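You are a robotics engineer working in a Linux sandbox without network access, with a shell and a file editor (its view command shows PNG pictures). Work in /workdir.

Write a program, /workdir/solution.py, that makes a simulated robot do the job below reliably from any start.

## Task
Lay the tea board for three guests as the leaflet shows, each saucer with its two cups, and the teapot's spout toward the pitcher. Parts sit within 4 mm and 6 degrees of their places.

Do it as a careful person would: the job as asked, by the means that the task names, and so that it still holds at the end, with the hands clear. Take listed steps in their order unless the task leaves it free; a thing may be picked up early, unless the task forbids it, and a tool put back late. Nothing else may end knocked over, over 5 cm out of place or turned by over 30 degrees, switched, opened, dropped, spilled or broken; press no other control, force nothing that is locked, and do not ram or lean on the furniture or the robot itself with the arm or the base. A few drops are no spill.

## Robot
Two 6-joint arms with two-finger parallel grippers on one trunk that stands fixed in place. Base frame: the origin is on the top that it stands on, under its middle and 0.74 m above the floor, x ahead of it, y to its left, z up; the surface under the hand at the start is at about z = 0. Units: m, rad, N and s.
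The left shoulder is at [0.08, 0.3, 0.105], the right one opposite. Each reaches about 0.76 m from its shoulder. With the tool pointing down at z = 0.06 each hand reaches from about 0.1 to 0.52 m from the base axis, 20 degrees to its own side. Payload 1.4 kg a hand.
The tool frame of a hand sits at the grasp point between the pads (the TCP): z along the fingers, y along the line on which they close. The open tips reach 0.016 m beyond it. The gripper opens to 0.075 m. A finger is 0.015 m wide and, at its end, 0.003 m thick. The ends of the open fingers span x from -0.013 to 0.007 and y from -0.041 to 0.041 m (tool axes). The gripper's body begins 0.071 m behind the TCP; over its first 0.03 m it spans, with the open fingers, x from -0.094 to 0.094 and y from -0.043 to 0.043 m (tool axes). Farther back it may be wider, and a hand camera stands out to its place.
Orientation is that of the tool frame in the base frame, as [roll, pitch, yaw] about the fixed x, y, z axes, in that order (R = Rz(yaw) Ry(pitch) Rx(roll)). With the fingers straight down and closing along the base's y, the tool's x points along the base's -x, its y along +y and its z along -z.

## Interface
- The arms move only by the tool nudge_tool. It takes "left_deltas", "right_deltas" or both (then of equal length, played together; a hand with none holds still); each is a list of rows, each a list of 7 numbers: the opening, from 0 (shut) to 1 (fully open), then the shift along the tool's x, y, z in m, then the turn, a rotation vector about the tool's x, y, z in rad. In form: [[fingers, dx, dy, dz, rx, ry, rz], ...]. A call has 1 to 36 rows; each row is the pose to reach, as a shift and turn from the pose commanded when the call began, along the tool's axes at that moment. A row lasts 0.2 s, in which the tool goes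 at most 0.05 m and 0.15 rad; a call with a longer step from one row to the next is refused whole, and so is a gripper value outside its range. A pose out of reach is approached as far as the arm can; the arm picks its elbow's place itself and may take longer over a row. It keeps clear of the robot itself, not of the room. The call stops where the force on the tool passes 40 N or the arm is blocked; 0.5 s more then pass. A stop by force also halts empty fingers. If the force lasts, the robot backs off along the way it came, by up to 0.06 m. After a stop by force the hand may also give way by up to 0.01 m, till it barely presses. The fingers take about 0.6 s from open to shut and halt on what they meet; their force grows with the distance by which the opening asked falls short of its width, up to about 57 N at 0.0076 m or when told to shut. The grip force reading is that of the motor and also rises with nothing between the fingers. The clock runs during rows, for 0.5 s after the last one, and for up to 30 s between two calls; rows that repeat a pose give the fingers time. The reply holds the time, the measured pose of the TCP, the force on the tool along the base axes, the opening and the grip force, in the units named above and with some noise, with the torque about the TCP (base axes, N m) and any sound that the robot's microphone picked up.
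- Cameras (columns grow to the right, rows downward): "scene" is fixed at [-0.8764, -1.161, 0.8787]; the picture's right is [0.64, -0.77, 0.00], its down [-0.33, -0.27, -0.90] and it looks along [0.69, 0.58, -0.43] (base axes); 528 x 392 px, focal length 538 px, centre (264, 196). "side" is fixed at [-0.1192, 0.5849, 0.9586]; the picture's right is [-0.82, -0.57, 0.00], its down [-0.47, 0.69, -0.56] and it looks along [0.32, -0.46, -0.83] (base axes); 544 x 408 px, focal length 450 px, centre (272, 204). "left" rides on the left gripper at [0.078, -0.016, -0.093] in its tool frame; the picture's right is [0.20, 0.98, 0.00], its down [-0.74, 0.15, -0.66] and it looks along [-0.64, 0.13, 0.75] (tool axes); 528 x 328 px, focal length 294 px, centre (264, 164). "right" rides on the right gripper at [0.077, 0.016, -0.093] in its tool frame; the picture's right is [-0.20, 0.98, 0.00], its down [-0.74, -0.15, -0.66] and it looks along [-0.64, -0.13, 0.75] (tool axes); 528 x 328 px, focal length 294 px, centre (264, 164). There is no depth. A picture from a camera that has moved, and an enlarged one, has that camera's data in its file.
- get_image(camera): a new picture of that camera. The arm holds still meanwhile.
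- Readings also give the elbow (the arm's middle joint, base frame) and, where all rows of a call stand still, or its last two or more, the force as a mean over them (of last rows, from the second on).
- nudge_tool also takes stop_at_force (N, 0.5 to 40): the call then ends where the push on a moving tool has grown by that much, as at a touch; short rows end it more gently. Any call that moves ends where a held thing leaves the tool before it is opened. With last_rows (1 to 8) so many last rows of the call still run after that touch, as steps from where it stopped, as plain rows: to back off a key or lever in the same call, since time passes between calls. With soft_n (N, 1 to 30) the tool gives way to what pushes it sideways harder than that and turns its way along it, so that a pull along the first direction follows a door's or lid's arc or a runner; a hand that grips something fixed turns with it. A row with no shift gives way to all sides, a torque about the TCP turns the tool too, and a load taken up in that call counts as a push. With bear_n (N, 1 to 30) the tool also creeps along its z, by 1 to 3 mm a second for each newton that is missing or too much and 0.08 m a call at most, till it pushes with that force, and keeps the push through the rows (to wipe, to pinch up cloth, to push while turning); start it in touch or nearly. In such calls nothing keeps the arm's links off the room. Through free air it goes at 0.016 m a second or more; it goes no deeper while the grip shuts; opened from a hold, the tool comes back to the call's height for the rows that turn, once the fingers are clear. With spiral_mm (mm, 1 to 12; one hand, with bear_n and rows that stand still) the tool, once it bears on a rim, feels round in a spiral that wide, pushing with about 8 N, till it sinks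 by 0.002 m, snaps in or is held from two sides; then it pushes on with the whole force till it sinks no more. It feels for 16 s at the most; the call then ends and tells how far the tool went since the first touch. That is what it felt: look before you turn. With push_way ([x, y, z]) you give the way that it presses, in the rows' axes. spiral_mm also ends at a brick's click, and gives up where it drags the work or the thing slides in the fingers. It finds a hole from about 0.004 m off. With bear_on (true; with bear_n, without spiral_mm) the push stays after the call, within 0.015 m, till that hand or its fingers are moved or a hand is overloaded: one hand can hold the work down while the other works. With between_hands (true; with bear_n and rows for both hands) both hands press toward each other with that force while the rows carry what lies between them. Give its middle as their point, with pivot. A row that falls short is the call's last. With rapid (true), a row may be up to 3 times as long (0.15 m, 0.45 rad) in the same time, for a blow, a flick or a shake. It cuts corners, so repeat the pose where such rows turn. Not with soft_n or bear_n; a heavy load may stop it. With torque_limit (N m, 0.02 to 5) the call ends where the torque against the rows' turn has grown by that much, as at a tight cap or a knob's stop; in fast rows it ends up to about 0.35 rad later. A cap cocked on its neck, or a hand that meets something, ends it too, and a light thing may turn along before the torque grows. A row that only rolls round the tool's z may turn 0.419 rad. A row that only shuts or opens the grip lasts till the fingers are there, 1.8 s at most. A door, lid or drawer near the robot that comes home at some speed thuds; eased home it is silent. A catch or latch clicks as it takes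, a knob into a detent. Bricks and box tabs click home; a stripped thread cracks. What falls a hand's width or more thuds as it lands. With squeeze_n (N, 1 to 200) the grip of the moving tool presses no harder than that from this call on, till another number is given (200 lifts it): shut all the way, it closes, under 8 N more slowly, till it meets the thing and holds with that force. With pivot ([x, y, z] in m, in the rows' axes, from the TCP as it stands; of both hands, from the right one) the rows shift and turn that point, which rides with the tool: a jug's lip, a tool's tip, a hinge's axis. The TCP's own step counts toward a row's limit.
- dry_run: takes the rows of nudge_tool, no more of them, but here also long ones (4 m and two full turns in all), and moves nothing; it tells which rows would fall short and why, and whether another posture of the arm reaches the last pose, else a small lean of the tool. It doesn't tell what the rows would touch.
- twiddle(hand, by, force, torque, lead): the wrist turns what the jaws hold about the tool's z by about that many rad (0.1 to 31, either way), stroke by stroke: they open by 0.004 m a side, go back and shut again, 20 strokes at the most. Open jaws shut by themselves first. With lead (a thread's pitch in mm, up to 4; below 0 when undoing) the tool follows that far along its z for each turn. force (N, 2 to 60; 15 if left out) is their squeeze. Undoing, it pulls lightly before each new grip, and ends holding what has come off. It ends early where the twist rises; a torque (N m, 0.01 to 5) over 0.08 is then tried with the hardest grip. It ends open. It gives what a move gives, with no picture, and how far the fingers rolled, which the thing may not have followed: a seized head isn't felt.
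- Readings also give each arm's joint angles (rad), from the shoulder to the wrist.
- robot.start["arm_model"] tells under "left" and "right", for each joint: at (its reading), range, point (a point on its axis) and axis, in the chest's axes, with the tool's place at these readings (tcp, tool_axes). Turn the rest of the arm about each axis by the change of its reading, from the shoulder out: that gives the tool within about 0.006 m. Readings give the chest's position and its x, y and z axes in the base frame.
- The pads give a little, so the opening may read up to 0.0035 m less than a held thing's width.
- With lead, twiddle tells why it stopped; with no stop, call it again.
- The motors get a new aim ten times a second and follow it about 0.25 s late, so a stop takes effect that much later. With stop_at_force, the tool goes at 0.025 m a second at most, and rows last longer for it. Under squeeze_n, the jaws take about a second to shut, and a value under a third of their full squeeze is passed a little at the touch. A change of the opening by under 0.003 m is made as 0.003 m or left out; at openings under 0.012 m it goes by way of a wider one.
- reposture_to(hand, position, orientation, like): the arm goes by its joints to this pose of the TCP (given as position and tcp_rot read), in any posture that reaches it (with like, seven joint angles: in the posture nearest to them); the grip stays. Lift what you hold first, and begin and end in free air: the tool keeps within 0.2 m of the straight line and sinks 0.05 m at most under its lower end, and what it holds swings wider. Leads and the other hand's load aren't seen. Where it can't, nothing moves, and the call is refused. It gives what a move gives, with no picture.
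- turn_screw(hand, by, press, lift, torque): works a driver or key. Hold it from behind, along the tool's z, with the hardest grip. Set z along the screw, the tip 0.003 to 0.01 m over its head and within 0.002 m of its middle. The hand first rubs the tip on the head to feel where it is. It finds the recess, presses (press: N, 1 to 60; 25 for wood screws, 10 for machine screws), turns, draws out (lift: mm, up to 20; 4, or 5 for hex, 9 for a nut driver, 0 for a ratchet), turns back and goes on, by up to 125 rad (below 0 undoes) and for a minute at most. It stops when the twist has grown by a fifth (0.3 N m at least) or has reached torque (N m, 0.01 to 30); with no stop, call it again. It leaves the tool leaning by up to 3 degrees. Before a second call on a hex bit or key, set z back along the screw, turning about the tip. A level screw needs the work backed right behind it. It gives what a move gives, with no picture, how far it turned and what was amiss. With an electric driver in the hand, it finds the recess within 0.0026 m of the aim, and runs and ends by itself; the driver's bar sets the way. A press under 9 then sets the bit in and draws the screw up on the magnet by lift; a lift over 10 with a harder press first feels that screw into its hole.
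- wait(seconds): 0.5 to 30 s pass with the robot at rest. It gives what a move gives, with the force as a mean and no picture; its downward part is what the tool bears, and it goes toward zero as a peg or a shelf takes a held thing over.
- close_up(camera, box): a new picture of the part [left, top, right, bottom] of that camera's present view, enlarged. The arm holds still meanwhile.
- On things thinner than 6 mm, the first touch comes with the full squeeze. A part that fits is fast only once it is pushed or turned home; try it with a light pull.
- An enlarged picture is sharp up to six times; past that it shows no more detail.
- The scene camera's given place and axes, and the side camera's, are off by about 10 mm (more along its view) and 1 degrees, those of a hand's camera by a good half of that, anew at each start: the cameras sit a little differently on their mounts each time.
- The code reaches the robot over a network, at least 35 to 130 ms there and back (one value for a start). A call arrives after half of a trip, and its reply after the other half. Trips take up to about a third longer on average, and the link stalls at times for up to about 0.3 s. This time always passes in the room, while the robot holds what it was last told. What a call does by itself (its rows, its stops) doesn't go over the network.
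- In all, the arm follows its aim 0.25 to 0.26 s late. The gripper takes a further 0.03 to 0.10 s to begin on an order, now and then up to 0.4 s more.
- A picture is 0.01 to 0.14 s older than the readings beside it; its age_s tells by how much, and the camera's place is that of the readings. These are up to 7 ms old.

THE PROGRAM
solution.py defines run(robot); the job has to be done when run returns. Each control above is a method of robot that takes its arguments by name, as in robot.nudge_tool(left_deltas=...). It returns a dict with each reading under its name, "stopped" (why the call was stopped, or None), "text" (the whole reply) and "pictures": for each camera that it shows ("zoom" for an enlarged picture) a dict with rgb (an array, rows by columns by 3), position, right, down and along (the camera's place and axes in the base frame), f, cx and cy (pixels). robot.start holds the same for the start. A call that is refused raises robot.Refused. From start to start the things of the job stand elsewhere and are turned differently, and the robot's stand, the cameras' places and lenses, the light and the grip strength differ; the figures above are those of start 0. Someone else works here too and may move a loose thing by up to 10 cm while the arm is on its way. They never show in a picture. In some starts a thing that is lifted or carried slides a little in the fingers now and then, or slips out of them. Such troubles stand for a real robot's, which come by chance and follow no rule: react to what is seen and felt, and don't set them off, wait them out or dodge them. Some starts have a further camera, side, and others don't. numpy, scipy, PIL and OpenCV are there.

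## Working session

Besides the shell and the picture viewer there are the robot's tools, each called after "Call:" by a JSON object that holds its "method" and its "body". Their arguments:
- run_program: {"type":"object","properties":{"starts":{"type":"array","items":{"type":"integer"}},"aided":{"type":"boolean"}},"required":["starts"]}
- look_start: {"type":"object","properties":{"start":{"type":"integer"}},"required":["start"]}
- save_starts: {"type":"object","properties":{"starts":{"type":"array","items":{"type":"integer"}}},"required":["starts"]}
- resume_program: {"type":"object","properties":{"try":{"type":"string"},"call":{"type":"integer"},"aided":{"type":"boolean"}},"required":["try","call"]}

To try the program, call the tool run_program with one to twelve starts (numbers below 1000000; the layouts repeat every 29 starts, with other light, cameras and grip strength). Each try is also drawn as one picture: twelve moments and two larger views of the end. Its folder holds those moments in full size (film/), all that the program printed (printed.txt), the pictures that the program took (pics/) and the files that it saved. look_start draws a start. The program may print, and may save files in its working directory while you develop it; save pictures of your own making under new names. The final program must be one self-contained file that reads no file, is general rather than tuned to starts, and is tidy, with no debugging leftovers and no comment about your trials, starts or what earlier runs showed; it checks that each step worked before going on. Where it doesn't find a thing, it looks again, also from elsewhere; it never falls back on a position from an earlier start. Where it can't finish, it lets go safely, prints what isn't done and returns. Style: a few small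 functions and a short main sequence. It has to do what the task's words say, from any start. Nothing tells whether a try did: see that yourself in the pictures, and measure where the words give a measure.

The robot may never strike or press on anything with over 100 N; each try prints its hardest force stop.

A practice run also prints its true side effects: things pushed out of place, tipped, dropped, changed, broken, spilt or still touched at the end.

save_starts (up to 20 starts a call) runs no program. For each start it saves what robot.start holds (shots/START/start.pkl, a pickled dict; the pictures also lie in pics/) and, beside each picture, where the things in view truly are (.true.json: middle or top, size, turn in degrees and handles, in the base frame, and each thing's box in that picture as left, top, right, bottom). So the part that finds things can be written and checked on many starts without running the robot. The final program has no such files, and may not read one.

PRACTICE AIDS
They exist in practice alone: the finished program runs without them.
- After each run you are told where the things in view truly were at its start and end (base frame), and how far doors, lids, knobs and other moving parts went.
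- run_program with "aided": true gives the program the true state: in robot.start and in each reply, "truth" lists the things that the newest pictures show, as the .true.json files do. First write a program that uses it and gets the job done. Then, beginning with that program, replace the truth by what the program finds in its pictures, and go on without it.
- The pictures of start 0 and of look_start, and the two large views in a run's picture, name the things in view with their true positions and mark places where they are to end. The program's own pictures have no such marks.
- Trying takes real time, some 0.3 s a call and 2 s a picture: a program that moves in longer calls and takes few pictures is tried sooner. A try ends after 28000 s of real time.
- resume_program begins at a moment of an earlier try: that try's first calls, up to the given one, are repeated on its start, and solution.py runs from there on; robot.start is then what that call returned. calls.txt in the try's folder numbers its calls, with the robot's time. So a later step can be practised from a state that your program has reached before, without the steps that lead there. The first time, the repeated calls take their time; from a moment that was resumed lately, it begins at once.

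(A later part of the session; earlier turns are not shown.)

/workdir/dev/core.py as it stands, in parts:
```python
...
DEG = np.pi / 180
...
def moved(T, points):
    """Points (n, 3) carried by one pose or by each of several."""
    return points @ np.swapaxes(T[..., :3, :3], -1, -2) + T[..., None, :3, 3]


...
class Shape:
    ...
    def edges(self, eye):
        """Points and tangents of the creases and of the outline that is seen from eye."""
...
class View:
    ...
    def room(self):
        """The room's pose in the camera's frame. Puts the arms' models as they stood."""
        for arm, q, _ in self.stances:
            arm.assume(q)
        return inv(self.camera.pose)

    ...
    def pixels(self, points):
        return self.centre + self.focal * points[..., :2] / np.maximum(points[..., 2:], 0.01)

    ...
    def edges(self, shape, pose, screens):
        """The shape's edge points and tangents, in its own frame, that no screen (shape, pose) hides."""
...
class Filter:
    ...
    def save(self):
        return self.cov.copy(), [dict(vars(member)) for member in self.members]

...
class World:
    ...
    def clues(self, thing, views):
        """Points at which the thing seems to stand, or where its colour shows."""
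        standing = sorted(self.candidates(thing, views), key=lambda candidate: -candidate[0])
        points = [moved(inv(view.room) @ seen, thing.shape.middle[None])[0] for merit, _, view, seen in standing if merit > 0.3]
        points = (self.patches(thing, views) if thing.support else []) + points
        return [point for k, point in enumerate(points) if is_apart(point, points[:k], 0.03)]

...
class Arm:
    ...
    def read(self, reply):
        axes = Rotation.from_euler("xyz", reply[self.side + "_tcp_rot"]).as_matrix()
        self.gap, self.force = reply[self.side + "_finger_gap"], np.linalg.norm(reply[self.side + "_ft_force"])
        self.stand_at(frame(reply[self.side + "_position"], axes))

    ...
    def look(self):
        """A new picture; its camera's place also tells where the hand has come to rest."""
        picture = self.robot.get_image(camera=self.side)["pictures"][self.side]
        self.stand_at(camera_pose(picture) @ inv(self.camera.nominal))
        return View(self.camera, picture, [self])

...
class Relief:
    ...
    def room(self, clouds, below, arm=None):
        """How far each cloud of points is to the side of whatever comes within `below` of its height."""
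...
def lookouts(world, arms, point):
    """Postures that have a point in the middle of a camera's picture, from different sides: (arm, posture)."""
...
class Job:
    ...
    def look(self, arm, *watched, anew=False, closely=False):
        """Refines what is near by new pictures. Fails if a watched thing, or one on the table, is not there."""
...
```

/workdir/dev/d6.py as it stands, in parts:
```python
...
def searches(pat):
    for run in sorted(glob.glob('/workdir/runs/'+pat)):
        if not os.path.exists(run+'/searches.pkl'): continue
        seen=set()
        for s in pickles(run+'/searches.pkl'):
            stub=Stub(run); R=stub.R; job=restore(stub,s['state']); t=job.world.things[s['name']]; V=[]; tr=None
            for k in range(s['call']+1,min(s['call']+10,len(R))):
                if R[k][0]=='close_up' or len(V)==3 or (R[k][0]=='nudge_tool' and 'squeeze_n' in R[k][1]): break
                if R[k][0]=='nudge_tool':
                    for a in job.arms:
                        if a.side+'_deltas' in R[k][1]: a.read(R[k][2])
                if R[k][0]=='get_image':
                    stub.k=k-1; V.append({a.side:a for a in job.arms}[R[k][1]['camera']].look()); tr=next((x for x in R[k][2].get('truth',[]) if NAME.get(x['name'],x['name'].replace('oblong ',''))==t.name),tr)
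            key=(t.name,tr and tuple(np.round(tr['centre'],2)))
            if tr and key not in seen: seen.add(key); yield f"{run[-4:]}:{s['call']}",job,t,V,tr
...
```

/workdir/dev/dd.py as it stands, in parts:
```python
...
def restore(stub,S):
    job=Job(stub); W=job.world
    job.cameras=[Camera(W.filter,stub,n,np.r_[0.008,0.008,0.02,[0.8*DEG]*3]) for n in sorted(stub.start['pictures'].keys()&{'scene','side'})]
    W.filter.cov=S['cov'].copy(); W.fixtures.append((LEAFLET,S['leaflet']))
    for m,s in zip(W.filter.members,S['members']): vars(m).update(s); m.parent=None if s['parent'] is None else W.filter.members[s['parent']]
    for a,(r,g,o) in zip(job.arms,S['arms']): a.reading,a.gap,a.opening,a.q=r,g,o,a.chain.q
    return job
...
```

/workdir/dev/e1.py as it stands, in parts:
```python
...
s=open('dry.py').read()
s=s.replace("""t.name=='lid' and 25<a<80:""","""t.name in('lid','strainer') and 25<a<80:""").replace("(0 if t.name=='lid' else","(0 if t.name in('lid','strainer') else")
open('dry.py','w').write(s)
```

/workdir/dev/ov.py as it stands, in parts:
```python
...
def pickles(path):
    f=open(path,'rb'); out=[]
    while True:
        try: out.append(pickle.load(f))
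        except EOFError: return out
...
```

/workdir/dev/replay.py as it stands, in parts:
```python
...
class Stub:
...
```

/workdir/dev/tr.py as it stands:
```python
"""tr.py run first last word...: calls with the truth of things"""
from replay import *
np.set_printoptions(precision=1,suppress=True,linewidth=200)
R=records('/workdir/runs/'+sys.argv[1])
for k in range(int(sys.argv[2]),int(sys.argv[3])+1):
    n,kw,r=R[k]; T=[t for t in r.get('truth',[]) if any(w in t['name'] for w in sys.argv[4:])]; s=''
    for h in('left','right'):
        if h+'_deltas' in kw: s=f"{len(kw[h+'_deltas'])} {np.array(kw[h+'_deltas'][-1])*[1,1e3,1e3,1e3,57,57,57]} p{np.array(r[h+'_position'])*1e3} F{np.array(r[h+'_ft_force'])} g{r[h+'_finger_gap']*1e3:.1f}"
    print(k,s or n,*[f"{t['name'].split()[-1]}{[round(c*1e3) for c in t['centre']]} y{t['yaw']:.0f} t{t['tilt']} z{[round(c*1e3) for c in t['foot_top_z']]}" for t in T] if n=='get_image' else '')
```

```bash
cd /workdir/dev; cat rg.sh; ./rg.sh 033_start18 49 62 220; sed -n '50,62p;121,126p' ../runs/033_start18/calls.txt | cut -c1-150; python - <<'EOF'
from PIL import Image; import glob
fs=[f for f in sorted(glob.glob('/workdir/runs/033_start18/pics/*.png')) if 46<=int(f.split('/')[-1][:3])<=80 and 'true' not in f]
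print([f.split('/')[-1] for f in fs]); fs=[f for f in fs if int(f.split('/')[-1][:3]) in (46,48,55,57,59,61,63,65,67,69,71,73,80)][:9]
im=Image.new('RGB',(528*3,328*3))
for k,f in enumerate(fs): im.paste(Image.open(f).resize((528,328)),(k%3*528,k//3*328))
im.save('a.png'); print([f.split('/')[-1] for f in fs])
EOF
```

```text
#!/bin/bash
# rg.sh run first last [width]: log lines between two calls
awk -v a=$2 -v b=$3 '/^\[/{c=substr($1,2)+0} c>=a && c<=b' /workdir/runs/$1/log.txt | sed 's/  */ /g' | cut -c1-${4:-200}
[49 103s] grasp [ 0.7 -1.1 0.3 -0. 0.1 0. ]
[51 106s] STOP stopped in row 2 (right hand): the held thing left the tool; | 
[51 106s] TROUBLE it slipped out of the fingers
[53 110s] SEARCH pan
 see board:220=78
 see board:387=79
 see board:687=80<W2.5:68[ 2. 1.5 0. -0. 0. 0. ]> pan:108=77<W2.5:69[ 1.3 -4. -0.5 -16.1 3.4 -0.1]>
[61 134s] FOUND pan [364.7 75.6 21.5] 16 seat truth ([0.011, -0.157, 0.015], 0)
[61 134s] PLAN none pan [np.float64(inf), np.float64(0.20050264631476522)] [360.7 76.5 7.4]
[61 134s] PLAN none pan [np.float64(inf), np.float64(0.20050264631476522)] [360.7 76.5 7.4]
[61 134s] TROUBLE no hand can take the pan
[61 134s] SEARCH pan
 see board:868=89
 see board:818=88
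 see board:1091=91
 see board:827=91
 see board:870=85
 see board:623=79
 see board:1025=86 pan:230=73
50 104.9 s nudge_tool
51 106.4 s nudge_tool
52 108.1 s nudge_tool
53 109.9 s nudge_tool
54 116.8 s nudge_tool
55 118.6 s nudge_tool
56 118.8 s get_image
57 125.5 s nudge_tool
58 125.6 s get_image
59 132.4 s nudge_tool
60 133.7 s nudge_tool
61 133.8 s get_image
62 141.1 s nudge_tool
121 326.4 s nudge_tool
122 326.5 s get_image
123 330.1 s nudge_tool
124 330.2 s get_image
125 337.1 s nudge_tool
126 338.4 s nudge_tool
['046_right.png', '048_right.png', '049_zoom.png', '051_zoom.png', '052_zoom.png', '053_zoom.png', '056_right.png', '058_right.png', '068_right.png', '071_right.png', '075_right.png', '079_left.png']
['046_right.png', '048_right.png', '071_right.png']
```

View /workdir/dev/a.png

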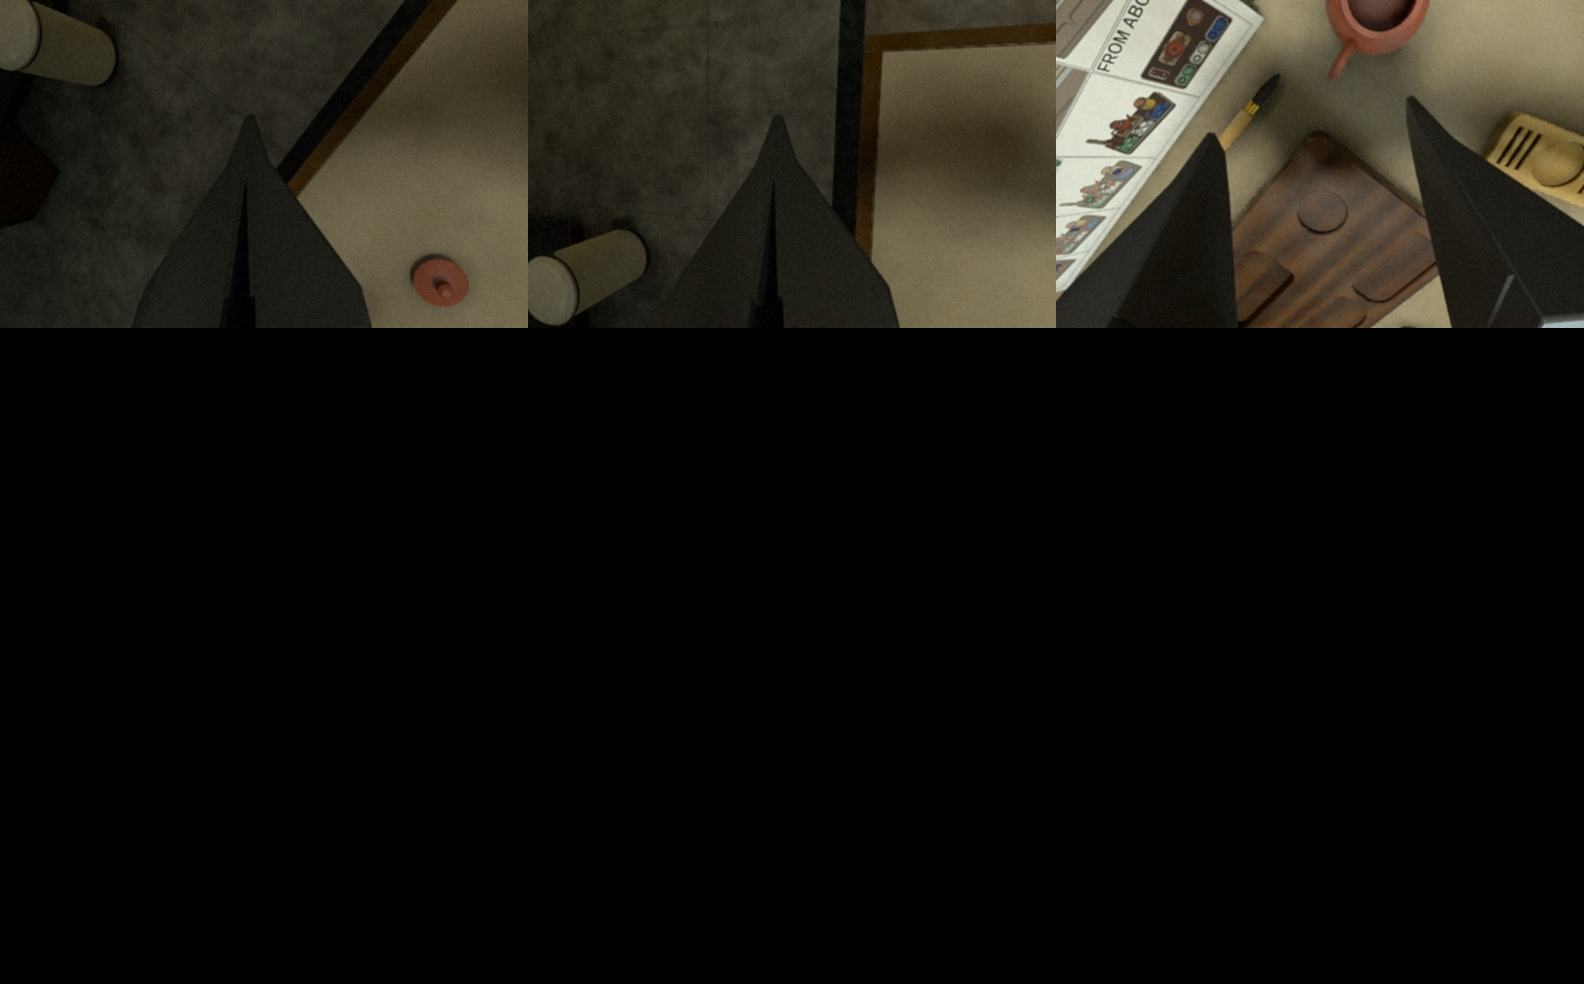

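```bash
cd /workdir/dev; export OMP_NUM_THREADS=1 OPENBLAS_NUM_THREADS=1; cat dd.py | head -30; cat > t4.py <<'EOF'
from d6 import *; from PIL import Image
core.note=lambda *a:0
run='/workdir/runs/033_start18'; s=next(iter(pickles(run+'/searches.pkl'))); stub=Stub(run); R=stub.R; job=restore(stub,s['state']); W=job.world; t=W.things['pan']
print(t.seen_at[:3,3], [(a.side,np.round(q/DEG)) for a,q in lookouts(W,job.arms,t.seen_at[:3,3]*[1,1,0])])
ims=[]
for k in (56,58,61,80):
    for a in job.arms:
        for j in range(k):
            if R[j][0]=='nudge_tool' and a.side+'_deltas' in R[j][1]: a.read(R[j][2])
    stub.k=k-1; v={a.side:a for a in job.arms}[R[k][1]['camera']].look(); im=v.rgb.copy()
    for pose in (t.seen_at,t.target):
        for p in v.pixels(moved(v.room@pose,v.edges(t.shape,v.room@pose,[])[0])): cv2.circle(im,tuple(int(x) for x in p),1,(255,0,0),-1)
    pal=np.array([(160,150,120),(255,255,255),(255,255,0),(200,0,0),(0,200,0),(0,0,255),(0,0,0)],'u1')
    ims.append(np.vstack([im,pal[v.colours]])); print(k,[np.round(c*1e3) for c in W.clues(t,[v])])
Image.fromarray(np.hstack(ims)).save('a.png')
EOF
python t4.py
```

```text
"""drop samples: sample(k) -> job, thing, hand views, fixed views, truth"""
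import sys,time,core; from core import *; from replay import *; from ov import pickles,draw; from mont import mont,Image
np.set_printoptions(precision=1,suppress=True,linewidth=190); core.note=lambda *a:0
D=[(run,d) for run in sorted(glob.glob('/workdir/runs/029_start*')) for d in pickles(run+'/drops.pkl')]
STUBS={}
def restore(stub,S):
    job=Job(stub); W=job.world
    job.cameras=[Camera(W.filter,stub,n,np.r_[0.008,0.008,0.02,[0.8*DEG]*3]) for n in sorted(stub.start['pictures'].keys()&{'scene','side'})]
    W.filter.cov=S['cov'].copy(); W.fixtures.append((LEAFLET,S['leaflet']))
    for m,s in zip(W.filter.members,S['members']): vars(m).update(s); m.parent=None if s['parent'] is None else W.filter.members[s['parent']]
    for a,(r,g,o) in zip(job.arms,S['arms']): a.reading,a.gap,a.opening,a.q=r,g,o,a.chain.q
    return job
def sample(k):
    run,d=D[k]; stub=STUBS.setdefault(run,None) or Stub(run); STUBS[run]=stub; job=restore(stub,d['state']); arms={a.side:a for a in job.arms}; V=[]; F=[]
    for c,name in d['shots']:
        stub.k=c-1
        if name in arms: V.append(arms[name].look())
        else:
            for a,(r,g) in zip(job.arms,d['arms']): a.stand_at(r); a.gap=g
            F.append(next(x for x in job.cameras if x.name==name).close_up(np.array(d['truth']['centre']),0.12,job.arms))
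    return job,job.world.things[d['name']],V,F,d['truth']
def crop(v,point,size=200,reach=0.09):
    p=moved(v.room,np.array([point]))[0]; u=v.pixels(p); w=2*reach*v.focal/p[2]; s=size/w; g=(v.rgb/max(np.percentile(v.rgb,99),60)).clip(0,1)**0.6*255
    M=np.array([[s,0,size/2-u[0]*s],[0,s,size/2-u[1]*s]]); return cv2.warpAffine(g.astype('u1'),M,(size,size),flags=cv2.INTER_CUBIC),M
if __name__=='__main__':
    ims=[]
    for k in map(int,sys.argv[1:]):
        job,t,V,F,tr=sample(k); print(k,t.name,tr['centre'],tr.get('tilt'))
        for v in (V+[V[-1]]*3)[:3]:
            im=crop(v,tr['centre'],210)[0]; cv2.putText(im,str(k),(3,16),0,.6,(255,0,255),2); ims.append(im)
[ 0.  -0.2  0. ] []
56 [array([   7., -151.,   32.]), array([393., -98.,  32.])]
58 [array([ 103., -150.,   32.]), array([ 354., -109.,   33.]), array([517., 290.,  10.])]
61 [array([372.,   1.,  32.]), array([299.,  14.,  27.])]
80 [array([349.,  35.,  32.]), array([401., -77.,  32.]), array([281.,  81.,  30.])]
```

View /workdir/dev/a.png

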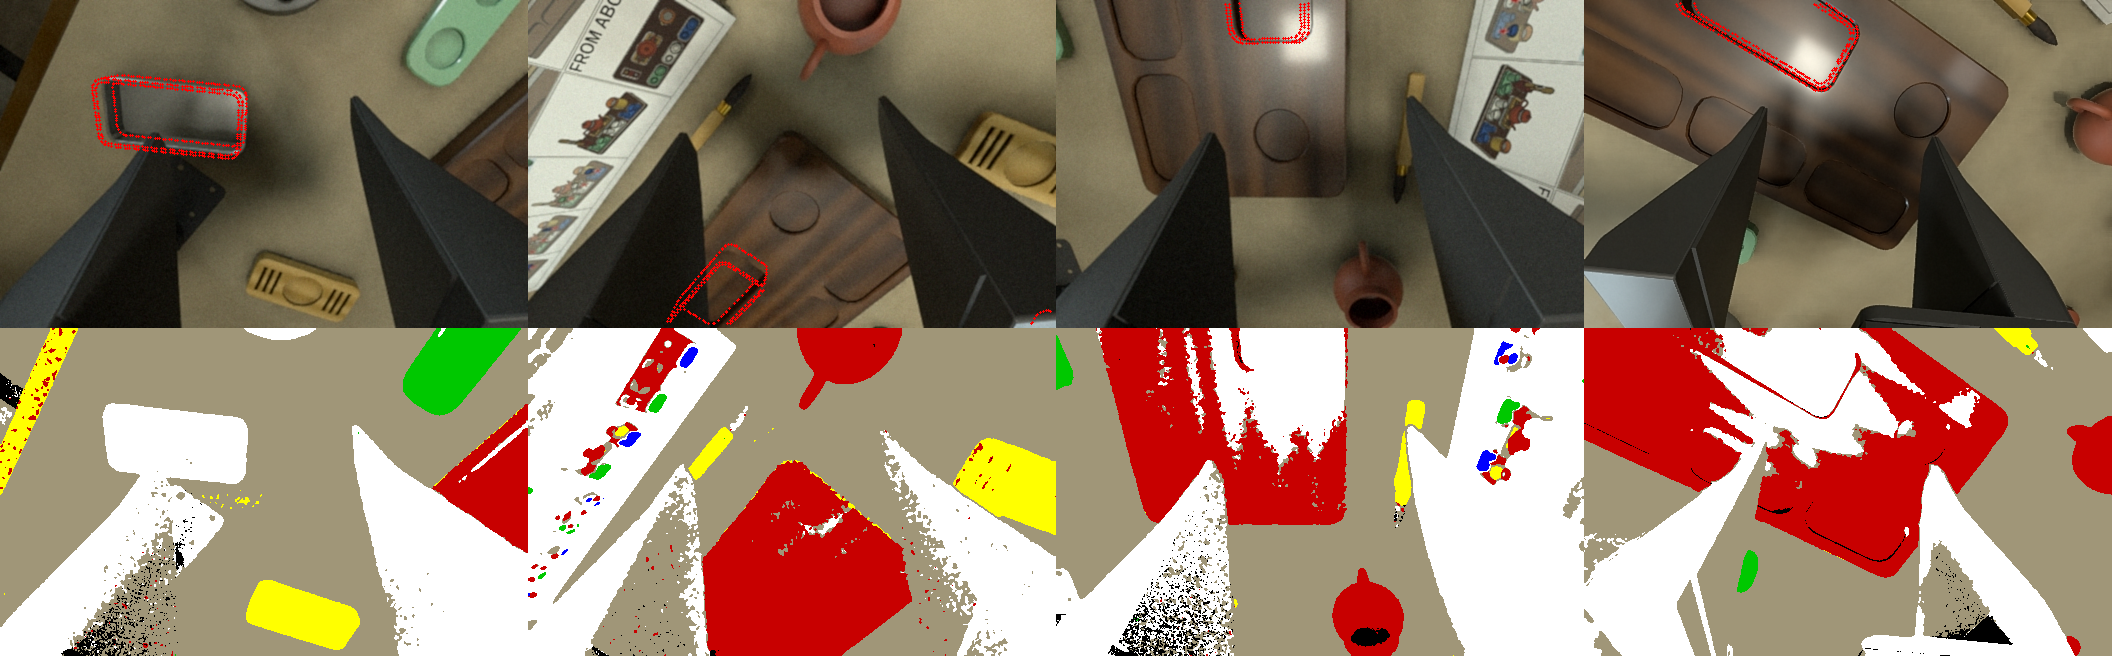

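```bash
cd /workdir/dev; ./rg.sh 033_start20 214 277 190 | grep -v STOP; echo; ./rg.sh 033_start27 524 531 230; python tr.py 033_start27 515 545 "green aroma"; echo; ./rg.sh 033_start22 214 226 200; python tr.py 033_start20 215 260 pitcher
```

```text
[214 310s] down [ 0.2 -0.4 0.1 0.3 -0.2 -0.3] F [3.5 3.6 3.2] gap 14.0
 see board:37/912/665=86/93/95 teapot:78/205/211=74/87/90 pan:0/67/90=-/94/98 grate:0/387/409=-/79/85 brush:0/37/224=-/99/96 infuser:83/75/69=68/80/87 lid:125/120/163=74/86/89
[219 314s] PLACED lid [ 0.6 0.2 0.1 0.1 0. -0.2]
[219 314s] PLAN pitcher 1.1 right tilt 15 15 at [ 451.1 -326.4 0.1] 
 see pitcher:196=83 strainer:96=68
 see pitcher:209=85 strainer:109=66
[224 323s] grasp [ 0.7 1.3 -1.2 -0.3 0.3 0.4]
 see board:516/510/542=80/89/95 teapot:47/214/75=93/85/90 pan:54/51/0=95/88/- grate:147/344/73=74/78/73 brush:54/47/235=90/99/97 pitcher:189/196/89=79/88/93 infuser:0/95/51=-/82/85
 see board:525/521/563=85/87/95 teapot:32/215/96=86/86/94 pan:58/100/0=93/89/- grate:156/431/83=74/74/78 brush:37/104/240=91/97/95 pitcher:196/191/88=81/84/95 infuser:0/97/66=-/81/89
[235 338s] lower [ 0.4 -0.5 7.7 0. -0.1 -0.2] F [3.9 3. 0.3] gap 55.8
[237 342s] circle 2.2 [-0.1 0.7 1. ] [-0.1 0.4 1.5 -0. 0. -0.4] F [ 1.9 1.5 -0.5]
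 see board:497/552/581=85/88/95 teapot:36/215/109=93/86/96 pan:63/129/0=91/91/- grate:152/455/97=74/72/78 brush:36/134/233=90/98/97 pitcher:194/159/67=83/85/94 infuser:0/93/89=-/81/86
[241 343s] down [ 0.4 0.6 0.8 0. -0.1 -0.3] F [ 0.2 0. -0.3] gap 55.8
 see board:622/567/637=87/90/95 teapot:62/207/112=81/88/94 grate:170/455/100=71/72/82 brush:88/137/230=86/97/97 pitcher:192/181/193=83/87/96 infuser:0/96/66=-/79/89 lid:0/150/146=-/83/88
[246 347s] PLACED pitcher [ 0.6 -0.2 -0.5 0.1 -0.1 0.5]
[246 347s] PLAN strainer 1.0 right tilt -30 -30 at [ 581.7 -230. -0. ] 
 see strainer:182=69<W6:18[ 17.4 -13.9 0. 0. -0. 0. ]>
[248 357s] TROUBLE the strainer has to be taken in another way
[248 357s] PLAN strainer 1.4 right tilt 30 30 at [ 599.1 -243.9 -0. ] 
 see !strainer:193=16
[250 364s] find strainer 0.59 False False [ 650.6 -285.5 0. ]
[250 364s] TROUBLE the strainer is not where it was
[250 364s] PLAN strainer 1.0 right tilt 35 35 at [ 650.3 -285.7 -0. ] 
 see strainer:189=80
 see strainer:207=78
[255 371s] grasp [ 1. 0.2 0.8 -0.1 -0. -0. ]
 see board:86/308/419=89/93/91 teapot:133/157/27=77/88/93 grate:329/31/0=72/75/- brush:0/0/177=-/-/97 pitcher:126/155/127=96/90/97 strainer:168/145/69=75/81/79 lid:111/147/98=78/83/85
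 see board:132/333/412=89/91/92 teapot:129/178/35=77/87/92 pan:100/0/0=93/-/- grate:350/64/22=73/86/93 brush:0/0/187=-/-/97 pitcher:128/135/108=93/84/96 strainer:171/155/72=73/76/84
[266 386s] lower [ 0.7 0.2 10.9 0.1 -0.1 -0.2] F [1.6 2. 1.5] gap 55.8
[268 390s] circle 2.2 [0.4 0.4 0.1] [ 0.5 2.1 0.4 0.3 -0.1 0. ] F [2.6 1.1 4.2]
[271 395s] circle 2.2 [1. 1.7 3.1] [ 0.8 1.5 2.7 0.9 -0.3 -0.2] F [0. 1.2 4.5]
[272 397s] circle 3.5 [0.8 1.5 2.7] [ 0.4 1.5 2.3 1. -0.3 0. ] F [ 0.4 -0.2 7.6]
 see board:148/395/432=92/91/93 teapot:132/216/45=69/86/90 pan:101/34/0=92/78/- grate:350/152/48=78/76/82 brush:20/0/219=99/-/98 pitcher:112/102/69=89/78/97<W6:63/85/70[0.1 0.2 0.8 1.2 2.2 0
[276 398s] blocked [ 0.9 0.9 2.3 3.6 -1.4 -0.6] F [-2.5 -1.6 -0.2] gap 55.8
 see board:141/356/421=90/94/92 teapot:128/175/38=76/83/92 pan:104/0/0=95/-/- grate:351/57/24=69/81/86 brush:21/0/184=88/-/97 pitcher:130/140/117=93/88/97<W2.5:73/75/86[-0.1 0.2 -0.7 -0.9 -1

[526 745s] PLACED blue saucer [ 0.7 0.7 0.3 -0. 0. -0.5]
[526 745s] PLAN green aroma cup 0.8 left tilt 15 15 at [406.3 485.3 -0.1] 
 see gac:134=76
 see gtc:103=90 !gac:161=1
[531 759s] TROUBLE the green aroma cup is not where it was
[531 759s] SEARCH green aroma cup
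 see board:65=87
515 2 [ 0.   3.3  0.4  5.3  0.1 -0.   0.2] p[ 310.5 -118.4   52.2] F[ 1.3 -2.5 -0.3] g49.1
516 10 [ 0.   1.  -0.3  0.6  0.   0.   0. ] p[ 310.5 -118.4   50.7] F[ 3.3 -2.5  2. ] g49.1
517 1 [ 0.  -3.3  0.7 -2.3  0.2 -0.2  0.4] p[ 310.4 -118.7   52.8] F[-2.3  3.3 -1.5] g49.1
518 2 [ 0.   2.4  0.   4.2  0.  -0.   0. ] p[ 310.6 -118.8   50.1] F[ 1.7 -2.8  3.8] g49.1
519 get_image cup[421, 480, 25] y-83 t0 z[0, 50]
520 close_up
521 close_up
522 2 [0.9 0.  0.  0.  0.  0.  0. ] p[ 311.2 -119.3   49.3] F[ 0.4 -2.6  0. ] g64.2
523 4 [  0.9   4.7  -0.1 -57.1   0.   -0.    0. ] p[311.4 -85.7  94.3] F[-1.9  0.5 -2. ] g64.2
524 get_image cup[421, 480, 25] y-83 t0 z[0, 50]
525 close_up
526 close_up
527 22 [   0.6  465.8   92.8 -325.7  -38.4   12.9  -81.6] p[397.6 481.5 111. ] F[1.8 0.3 0.7] g46.0
528 get_image cup[421, 480, 25] y-83 t0 z[0, 50]
529 3 [ 0.6 -3.4  2.1 35.1 -0.1 -0.5 -0.3] p[410.3 485.1  78. ] F[ 0.3 -0.1  0.7] g46.0
530 get_image cup[463, 570, 16] y-27 t88 z[-6, 37]
531 5 [  0.6   9.8   0.  -59.3   0.   -0.    0. ] p[384.3 485.9 131.2] F[ 1.1 -1.1 -1.1] g46.0
532 13 [  0.6 -12.7  53.9 -20.1  -4.4  28.7  81. ] p[388.5 537.7 155. ] F[-0.5  0.7  1.3] g46.0
533 get_image cup[463, 573, 15] y-23 t89 z[-5, 35]
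534 30 [  0.6 -92.3  66.5 -27.1 -46.8   2.  141.6] p[471.3 457.1 152.1] F[2.9 1.9 1.3] g46.0
535 3 [  0.6   2.2 -12.1  -2.    0.1   2.5 -11. ] p[480.4 463.9 154.9] F[-2.7 -3.5 -1.3] g46.0
536 get_image cup[463, 573, 15] y-23 t89 z[-5, 35]
537 20 [   0.6 -134.3  106.6  -19.7  -24.5   -9.6  137.3] p[312.5 462.  121.9] F[3.5 1.9 1.3] g46.0
538 get_image cup[463, 573, 15] y-23 t89 z[-5, 35]
539 4 [  0.6 -51.1  64.3  20.4  -1.9 -10.  -19. ] p[361.  528.3 104.1] F[-2.6 -1.6 -1.3] g46.0
540 get_image cup[463, 573, 15] y-23 t89 z[-5, 35]
541 10 [   0.6  -80.6 -102.6   16.3   -9.6   -0.1  -59.8] p[474.2 463.5 105.7] F[-5.6 -2.6 -1.7] g46.0
542 get_image cup[463, 573, 15] y-23 t89 z[-5, 35]
543 23 [   0.6 -181.8  168.1   78.5   39.8   -9.9  113.2] p[337.6 677.5  53.8] F[-3.7 -6.3 -1. ] g46.0
544 get_image cup[463, 573, 15] y-23 t89 z[-5, 35]
545 11 [   0.9 -129.5   -8.5   43.2   -8.9   11.7  -17.4] p[437.6 586.3  79.3] F[3.9 4.2 0.4] g66.0

[214 275s] PLACED pitcher [ 0.2 0.4 -0.3 0.1 0.1 0.5]
[214 275s] PLAN strainer 1.3 right tilt 50 50 at [ 660.4 -539.8 -0.1] 
 see strainer:173=86
 see strainer:162=83
[222 286s] grasp [-1.8 1. -4. 0.2 0.5 -0. ]
[223 288s] TROUBLE the fingers can't get at the strainer
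[223 288s] PLAN strainer 1.6 right tilt 50 50 at [ 660.6 -540.1 -0.1] 
 see strainer:166=84
 see strainer:157=80<W2.5:75[-0.2 -2. -0. -0. -0. -0. ]>
215 2 [0.4 0.  0.  0.  0.  0.  0. ] p[410.  126.  155.3] F[-2.3 -1.2 -1.2] g28.0
216 4 [  0.4   0.6  -0.1 -53.9  -0.   -0.   -0. ] p[400.5  86.9 188.8] F[4.6 4.1 2.1] g28.0
217 get_image pitcher[453, -326, 33] y-56 t0 z[0, 66]
218 close_up
219 close_up
220 13 [   1.   317.1 -175.8 -267.2   -7.8   32.5  -16.9] p[ 458.6 -355.2  126.1] F[-2.5  0.3 -2.3] g73.2
221 get_image pitcher[453, -326, 33] y-56 t0 z[0, 66]
222 3 [ 1.  -6.6  3.8 37.9 -0.6  0.1  0.1] p[ 455.2 -339.2   90.3] F[ 4.4 -1.2  0.8] g73.2
223 get_image pitcher[453, -326, 33] y-56 t0 z[0, 66]
224 3 [ 1.  -5.1  0.7 22.7  0.3 -0.1  0.2] p[ 454.5 -327.5   68.5] F[ 0.  -0.1 -0.5] g73.2
225 2 [0. 0. 0. 0. 0. 0. 0.] p[ 454.8 -328.4   70.3] F[-0.5  0.1  0.5] g56.0
226 2 [  0.   -3.8   0.1 -14.5   0.   -0.   -0. ] p[ 454.4 -328.1   83.9] F[ 3.  -1.1 -1.6] g56.0
227 16 [   0.  -314.3   24.7   55.4    6.9   -1.9   32.4] p[413.  -12.1 115. ] F[-3.  -3.3 -2.5] g55.8
228 get_image pitcher[417, -18, 75] y-87 t1 z[42, 109]
229 close_up
230 close_up
231 2 [ 0.   2.8  0.1 12.5  0.9 -0.3  1.1] p[413.6 -12.  100.4] F[2.7 1.5 1.2] g55.8
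232 get_image pitcher[417, -18, 60] y-88 t1 z[27, 94]
233 close_up
234 close_up
235 2 [ 0.   0.   0.5 -1.4  0.4 -0.4  0.6] p[413.4 -12.2 101.4] F[3.9 3.  0.3] g55.8
236 2 [ 0.   1.6  0.5  7.  -0.1  0.1 -0.2] p[413.1 -11.   95.1] F[ 0.3 -0.1 -0.8] g55.8
237 10 [ 0.   0.3 -0.2 -0.1 -0.   0.  -0. ] p[413.2 -11.3  95.6] F[ 1.9  1.5 -0.5] g55.8
238 2 [0.  0.8 0.  2.9 0.  0.  0. ] p[413.6 -11.3  94.4] F[ 0.2  0.  -0.3] g55.8
239 get_image pitcher[417, -17, 55] y-89 t0 z[22, 88]
240 close_up
241 close_up
242 2 [0.9 0.  0.  0.  0.  0.  0. ] p[413.5 -11.7  91.6] F[3.2 2.8 1.1] g70.7
243 5 [  0.9   9.8  -0.1 -59.3   0.    0.   -0. ] p[400.2 -34.6 144.2] F[-0.1  1.2 -1.4] g70.7
244 get_image pitcher[417, -17, 53] y-89 t0 z[20, 86]
245 close_up
246 close_up
247 26 [   1.    89.6 -264.7   23.8  -19.     8.1  161.4] p[ 581.6 -242.5   96.1] F[-5.9  0.9 -0.8] g73.7
248 get_image pitcher[417, -17, 53] y-89 t0 z[20, 86]
249 27 [   1.   -37.5    6.5   -1.3    0.   -10.  -165.3] p[ 579.8 -275.3   76.3] F[-3.4  0.7 -0.7] g73.7
250 get_image pitcher[417, -17, 53] y-89 t0 z[20, 86]
251 10 [  1.   -6.4 -33.5   5.2  32.7  -5.8  49.8] p[ 611.5 -285.    74.3] F[5.6 1.3 0.9] g73.7
252 get_image pitcher[417, -17, 53] y-89 t0 z[20, 86]
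253 3 [ 1.  -4.1 -1.7 32.8  0.2 -0.1  0.4] p[ 635.4 -285.7   53.4] F[-6.1 -1.4 -1.4] g73.7
254 get_image pitcher[417, -17, 53] y-89 t0 z[20, 86]
255 4 [ 1.   3.  -1.5 24.4 -0.   0.3  0.2] p[ 648.  -286.7   32.3] F[-7.3 -0.1 -0.3] g73.7
256 2 [0. 0. 0. 0. 0. 0. 0.] p[ 648.6 -286.8   31.8] F[-6.6 -0.2 -0.3] g55.8
257 2 [  0.   -8.6   0.  -12.3   0.    0.    0. ] p[ 647.7 -286.7   44.7] F[ 7.8 -0.3  0.2] g55.8
258 15 [   0.   139.4  274.3 -210.   -19.2    1.1  -23.8] p[411.2 -13.3 133.7] F[ 1.8  1.  -0.7] g55.8
259 get_image pitcher[417, -17, 53] y-89 t0 z[20, 86]
260 close_up
```

```bash
cd /workdir/dev; python tr.py 033_start20 258 385 pitcher | grep get_image | cut -c1-70 > o1.txt; python tr.py 033_start20 258 385 strainer | grep get_image | cut -c14-70 | paste o1.txt -; ./rg.sh 033_start20 276 380 150 | grep -v "STOP\| see"; ./rg.sh 033_start20 818 845 260 | grep -v STOP | tail -22; python tr.py 033_start20 800 826 pitcher | grep get_im
```

```text
259 get_image pitcher[417, -17, 53] y-89 t0 z[20, 86]	 strainer[417, -17, 115] y76 t0 z[106, 125]
263 get_image pitcher[417, -17, 53] y-89 t0 z[20, 86]	 strainer[418, -17, 100] y76 t0 z[91, 110]
274 get_image pitcher[418, -16, 54] y-89 t2 z[19, 89]	 strainer[419, -15, 92] y76 t1 z[81, 102]
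279 get_image pitcher[417, -17, 53] y-89 t0 z[20, 86]	 strainer[418, -15, 103] y76 t2 z[92, 114]
290 get_image pitcher[418, -16, 54] y-89 t3 z[19, 89]	 strainer[419, -15, 91] y75 t1 z[81, 102]
295 get_image pitcher[417, -17, 53] y-89 t0 z[20, 86]	 strainer[420, -13, 104] y76 t2 z[93, 115]
307 get_image pitcher[420, -17, 55] y-87 t5 z[19, 91]	 strainer[424, -15, 94] y76 t2 z[83, 104]
312 get_image pitcher[418, -18, 53] y-87 t0 z[20, 86]	 strainer[421, -16, 105] y77 t5 z[92, 118]
325 get_image pitcher[418, -17, 54] y-86 t2 z[20, 88]	 strainer[419, -16, 91] y78 t2 z[80, 102]
330 get_image pitcher[418, -18, 53] y-86 t0 z[20, 86]	 strainer[420, -20, 104] y78 t1 z[94, 114]
341 get_image pitcher[418, -16, 54] y-85 t3 z[19, 89]	 strainer[420, -15, 92] y79 t1 z[81, 102]
346 get_image pitcher[418, -18, 53] y-85 t0 z[20, 86]	 strainer[418, -13, 103] y79 t2 z[92, 114]
359 get_image pitcher[418, -17, 54] y-85 t2 z[20, 88]	 strainer[419, -16, 92] y76 t2 z[81, 102]
364 get_image pitcher[418, -17, 53] y-85 t0 z[20, 86]	 strainer[418, -17, 89] y76 t0 z[79, 98]
370 get_image pitcher[418, -17, 53] y-85 t0 z[20, 86]	 strainer[418, -17, 89] y76 t0 z[79, 98]
373 get_image pitcher[418, -17, 53] y-85 t0 z[20, 86]	 strainer[418, -17, 89] y76 t0 z[79, 98]
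378 get_image pitcher[418, -17, 53] y-85 t0 z[20, 86]	 strainer[418, -17, 89] y76 t0 z[79, 98]
382 get_image pitcher[418, -17, 53] y-85 t0 z[20, 86]	 strainer[418, -17, 89] y76 t0 z[79, 98]
[276 398s] blocked [ 0.9 0.9 2.3 3.6 -1.4 -0.6] F [-2.5 -1.6 -0.2] gap 55.8
[283 406s] lower [-0.4 -0.3 9.1 -0.4 0.1 0.3] F [1.8 1.6 0.6] gap 55.8
[285 410s] circle 2.2 [0.3 0.8 2. ] [ 0.9 0.9 1.5 0.4 -0.1 -0.4] F [3.4 1.4 2. ]
[287 414s] circle 2.2 [1.5 2.3 3.1] [ 1.3 1.8 3. 0.8 -0.5 -0. ] F [-0.1 -0.4 5. ]
[288 416s] circle 3.5 [1.3 1.8 3. ] [ 0.8 2.7 2.7 1.2 -0.8 0. ] F [ 1.5 -0.2 8.4]
[292 417s] blocked [ 0.8 1. 2.1 3.3 -1.5 -0.9] F [0.4 1.8 3. ] gap 55.8
[299 425s] lower [ 1.4 0.8 9.4 -0.2 -0.2 0. ] F [3. 2. 1.1] gap 55.8
[301 429s] circle 2.2 [ 0.6 -0.3 2.7] [ 1.4 0.7 1.3 0.3 -0.3 0.1] F [2.4 1.8 3.8]
[304 434s] circle 2.2 [3.5 2.1 5. ] [ 3. 1.3 4.5 0.8 -1.3 -0. ] F [-1.2 -0.5 6.9]
[305 436s] circle 3.5 [3. 1.3 4.5] [ 2.7 1.2 4. 1.1 -1.5 -0. ] F [-0.4 -1.1 8.6]
[309 437s] blocked [ 1.9 1.4 3.1 2.5 -6.5 -1.5] F [-1.5 -1.7 1. ] gap 55.8
[317 446s] lower [-2. -1.9 9.6 -0.1 -0.2 0.1] F [ 0.9 0.6 -0.9] gap 55.8
[319 450s] circle 2.2 [1.6 1. 3. ] [ 1.1 1.6 0.9 0.6 -0.6 0. ] F [2.6 1.5 0.7]
[322 455s] circle 2.2 [1.4 1.7 3.7] [ 1.8 3.4 3.6 0.8 -0.7 0.1] F [ 0. -0.8 3.1]
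[323 458s] circle 3.5 [1.8 3.4 3.6] [ 2. 1.7 3. 1.4 -0.7 -0.1] F [1.3 0.7 5.5]
[327 459s] blocked [ 1.3 1.5 2.4 2.9 -1.7 -0.4] F [-1.1 -0.9 -0.5] gap 55.8
[333 465s] lower [ 1.3 -2. 10.2 -0.4 0.4 -0.1] F [-0.4 0.5 0.3] gap 55.8
[335 469s] circle 2.2 [0.9 3.3 0.7] [-0.3 1.5 0.6 0.6 -0. 0.6] F [1. 1.4 2.8]
[338 474s] circle 2.2 [0.6 2.7 3. ] [ 0.6 2.5 2.9 0.8 -0.5 0.3] F [-1.1 -0.7 5.7]
[339 477s] circle 3.5 [0.6 2.5 2.9] [ 0.7 2.6 2.5 1.3 -0.4 0.4] F [-0.3 -0.1 7.8]
[343 478s] blocked [ 0.6 0.8 2.3 3.2 -0.8 0.1] F [1.6 0.3 0.2] gap 55.8
[350 486s] lower [-2. 1.3 9.4 -0.4 -0. 0.3] F [1.9 2.7 0.7] gap 55.8
[352 490s] circle 2.2 [2.3 3. 3.8] [ 1.6 3.6 3.7 1.5 -0.6 -0.6] F [2. 1.4 5. ]
[353 492s] circle 3.5 [1.6 3.6 3.7] [ 1. -1.3 0.6 0.9 -0.6 -0.9] F [2.8 1.6 3.3]
[356 497s] circle 2.2 [1.1 2.3 3.6] [ 1. 1.6 3.1 1.1 -0.5 -0.6] F [2.2 0.6 4.5]
[357 499s] circle 3.5 [1. 1.6 3.1] [ 0.7 2.8 2.6 1.1 -0.5 -0.4] F [ 0.4 -0.4 6.3]
[361 500s] blocked [ 1.2 0.6 2.5 3.2 -1.3 -3.3] F [-1. -1.2 -1.6] gap 55.8
[366 505s] PLACED strainer [-0.1 -0.1 -0.1 -0.3 -0.2 -3.2]
[366 505s] PLAN block 2.5 left tilt 35 35 at [ 123.1 -186.4 -0. ] 
[374 527s] grasp [ 1.4 0.9 0.1 -0.1 0.1 0. ]
[820 1252s] INSPECT pan:+++++.++++ grate:+++x++++++ teapot:++++++++++ infuser:+.+.+++x++ lid:+.+.++++++ pitcher:.x.xxxxx.x strainer:.+.+++++.+ block:++++..+++. scoop:.+....+++. brush:.+++..++++ gs:+++++++++. ws:++++++++++ bs:++.+++..++ gac:++++.++++. wac:+++++
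[820 1252s] LOST pitcher
[820 1252s] SEARCH pitcher
 see board:671=76
 see board:354=78 pitcher:72=93<T5:88[ -4.3 -1.8 2.4 1. -0. -36.5]>
[824 1263s] FOUND pitcher [420.7 -18.7 55.8] 1 seat truth ([0.418, -0.017, 0.053], 0)
[824 1263s] PLAN strainer 1.9 right tilt 20 20 at [420.6 -21. 81. ] ('spot', array([ 374.8, -184.2]))
 see board:318=80 teapot:79=78 bs:23=77 pitcher:74=91 strainer:189=78 bac:122=50
 see board:271=87 teapot:79=82 pitcher:87=93 strainer:196=78 bac:99=54
[831 1272s] grasp [ 0.9 0.9 -0.9 0.1 0.1 -0. ]
 see board:178=97 pitcher:27=76 strainer:195=76
 see board:234=83 bs:48=75 pitcher:46=73 strainer:199=79
[840 1284s] ASIDE strainer 
[840 1284s] PLAN pitcher 0.9 left tilt 26 25 at [417.1 -16.7 20.3] 
 see board:117=86 pitcher:169=91<T5:79[ 0.7 0.7 -0.9 0.3 -1.2 41.8]>
[843 1299s] TROUBLE the pitcher has to be taken in another way
[843 1299s] PLAN pitcher 1.0 right tilt -26 -25 at [416.9 -15.7 19.4] 
 see board:365=84 bs:178=68 pitcher:184=77 btc:170=78 bac:158=72
 see board:319=80 bs:223=75 pitcher:208=71 btc:182=81 bac:198=67
800 get_image pitcher[418, -17, 53] y-85 t0 z[20, 86]
803 get_image pitcher[418, -17, 53] y-85 t0 z[20, 86]
806 get_image pitcher[418, -17, 53] y-85 t0 z[20, 86]
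809 get_image pitcher[418, -17, 53] y-85 t0 z[20, 86]
812 get_image pitcher[418, -17, 53] y-85 t0 z[20, 86]
815 get_image pitcher[418, -17, 53] y-85 t0 z[20, 86]
822 get_image pitcher[418, -17, 53] y-85 t0 z[20, 86]
824 get_image pitcher[418, -17, 53] y-85 t0 z[20, 86]
826 get_image pitcher[418, -17, 53] y-85 t0 z[20, 86]
```

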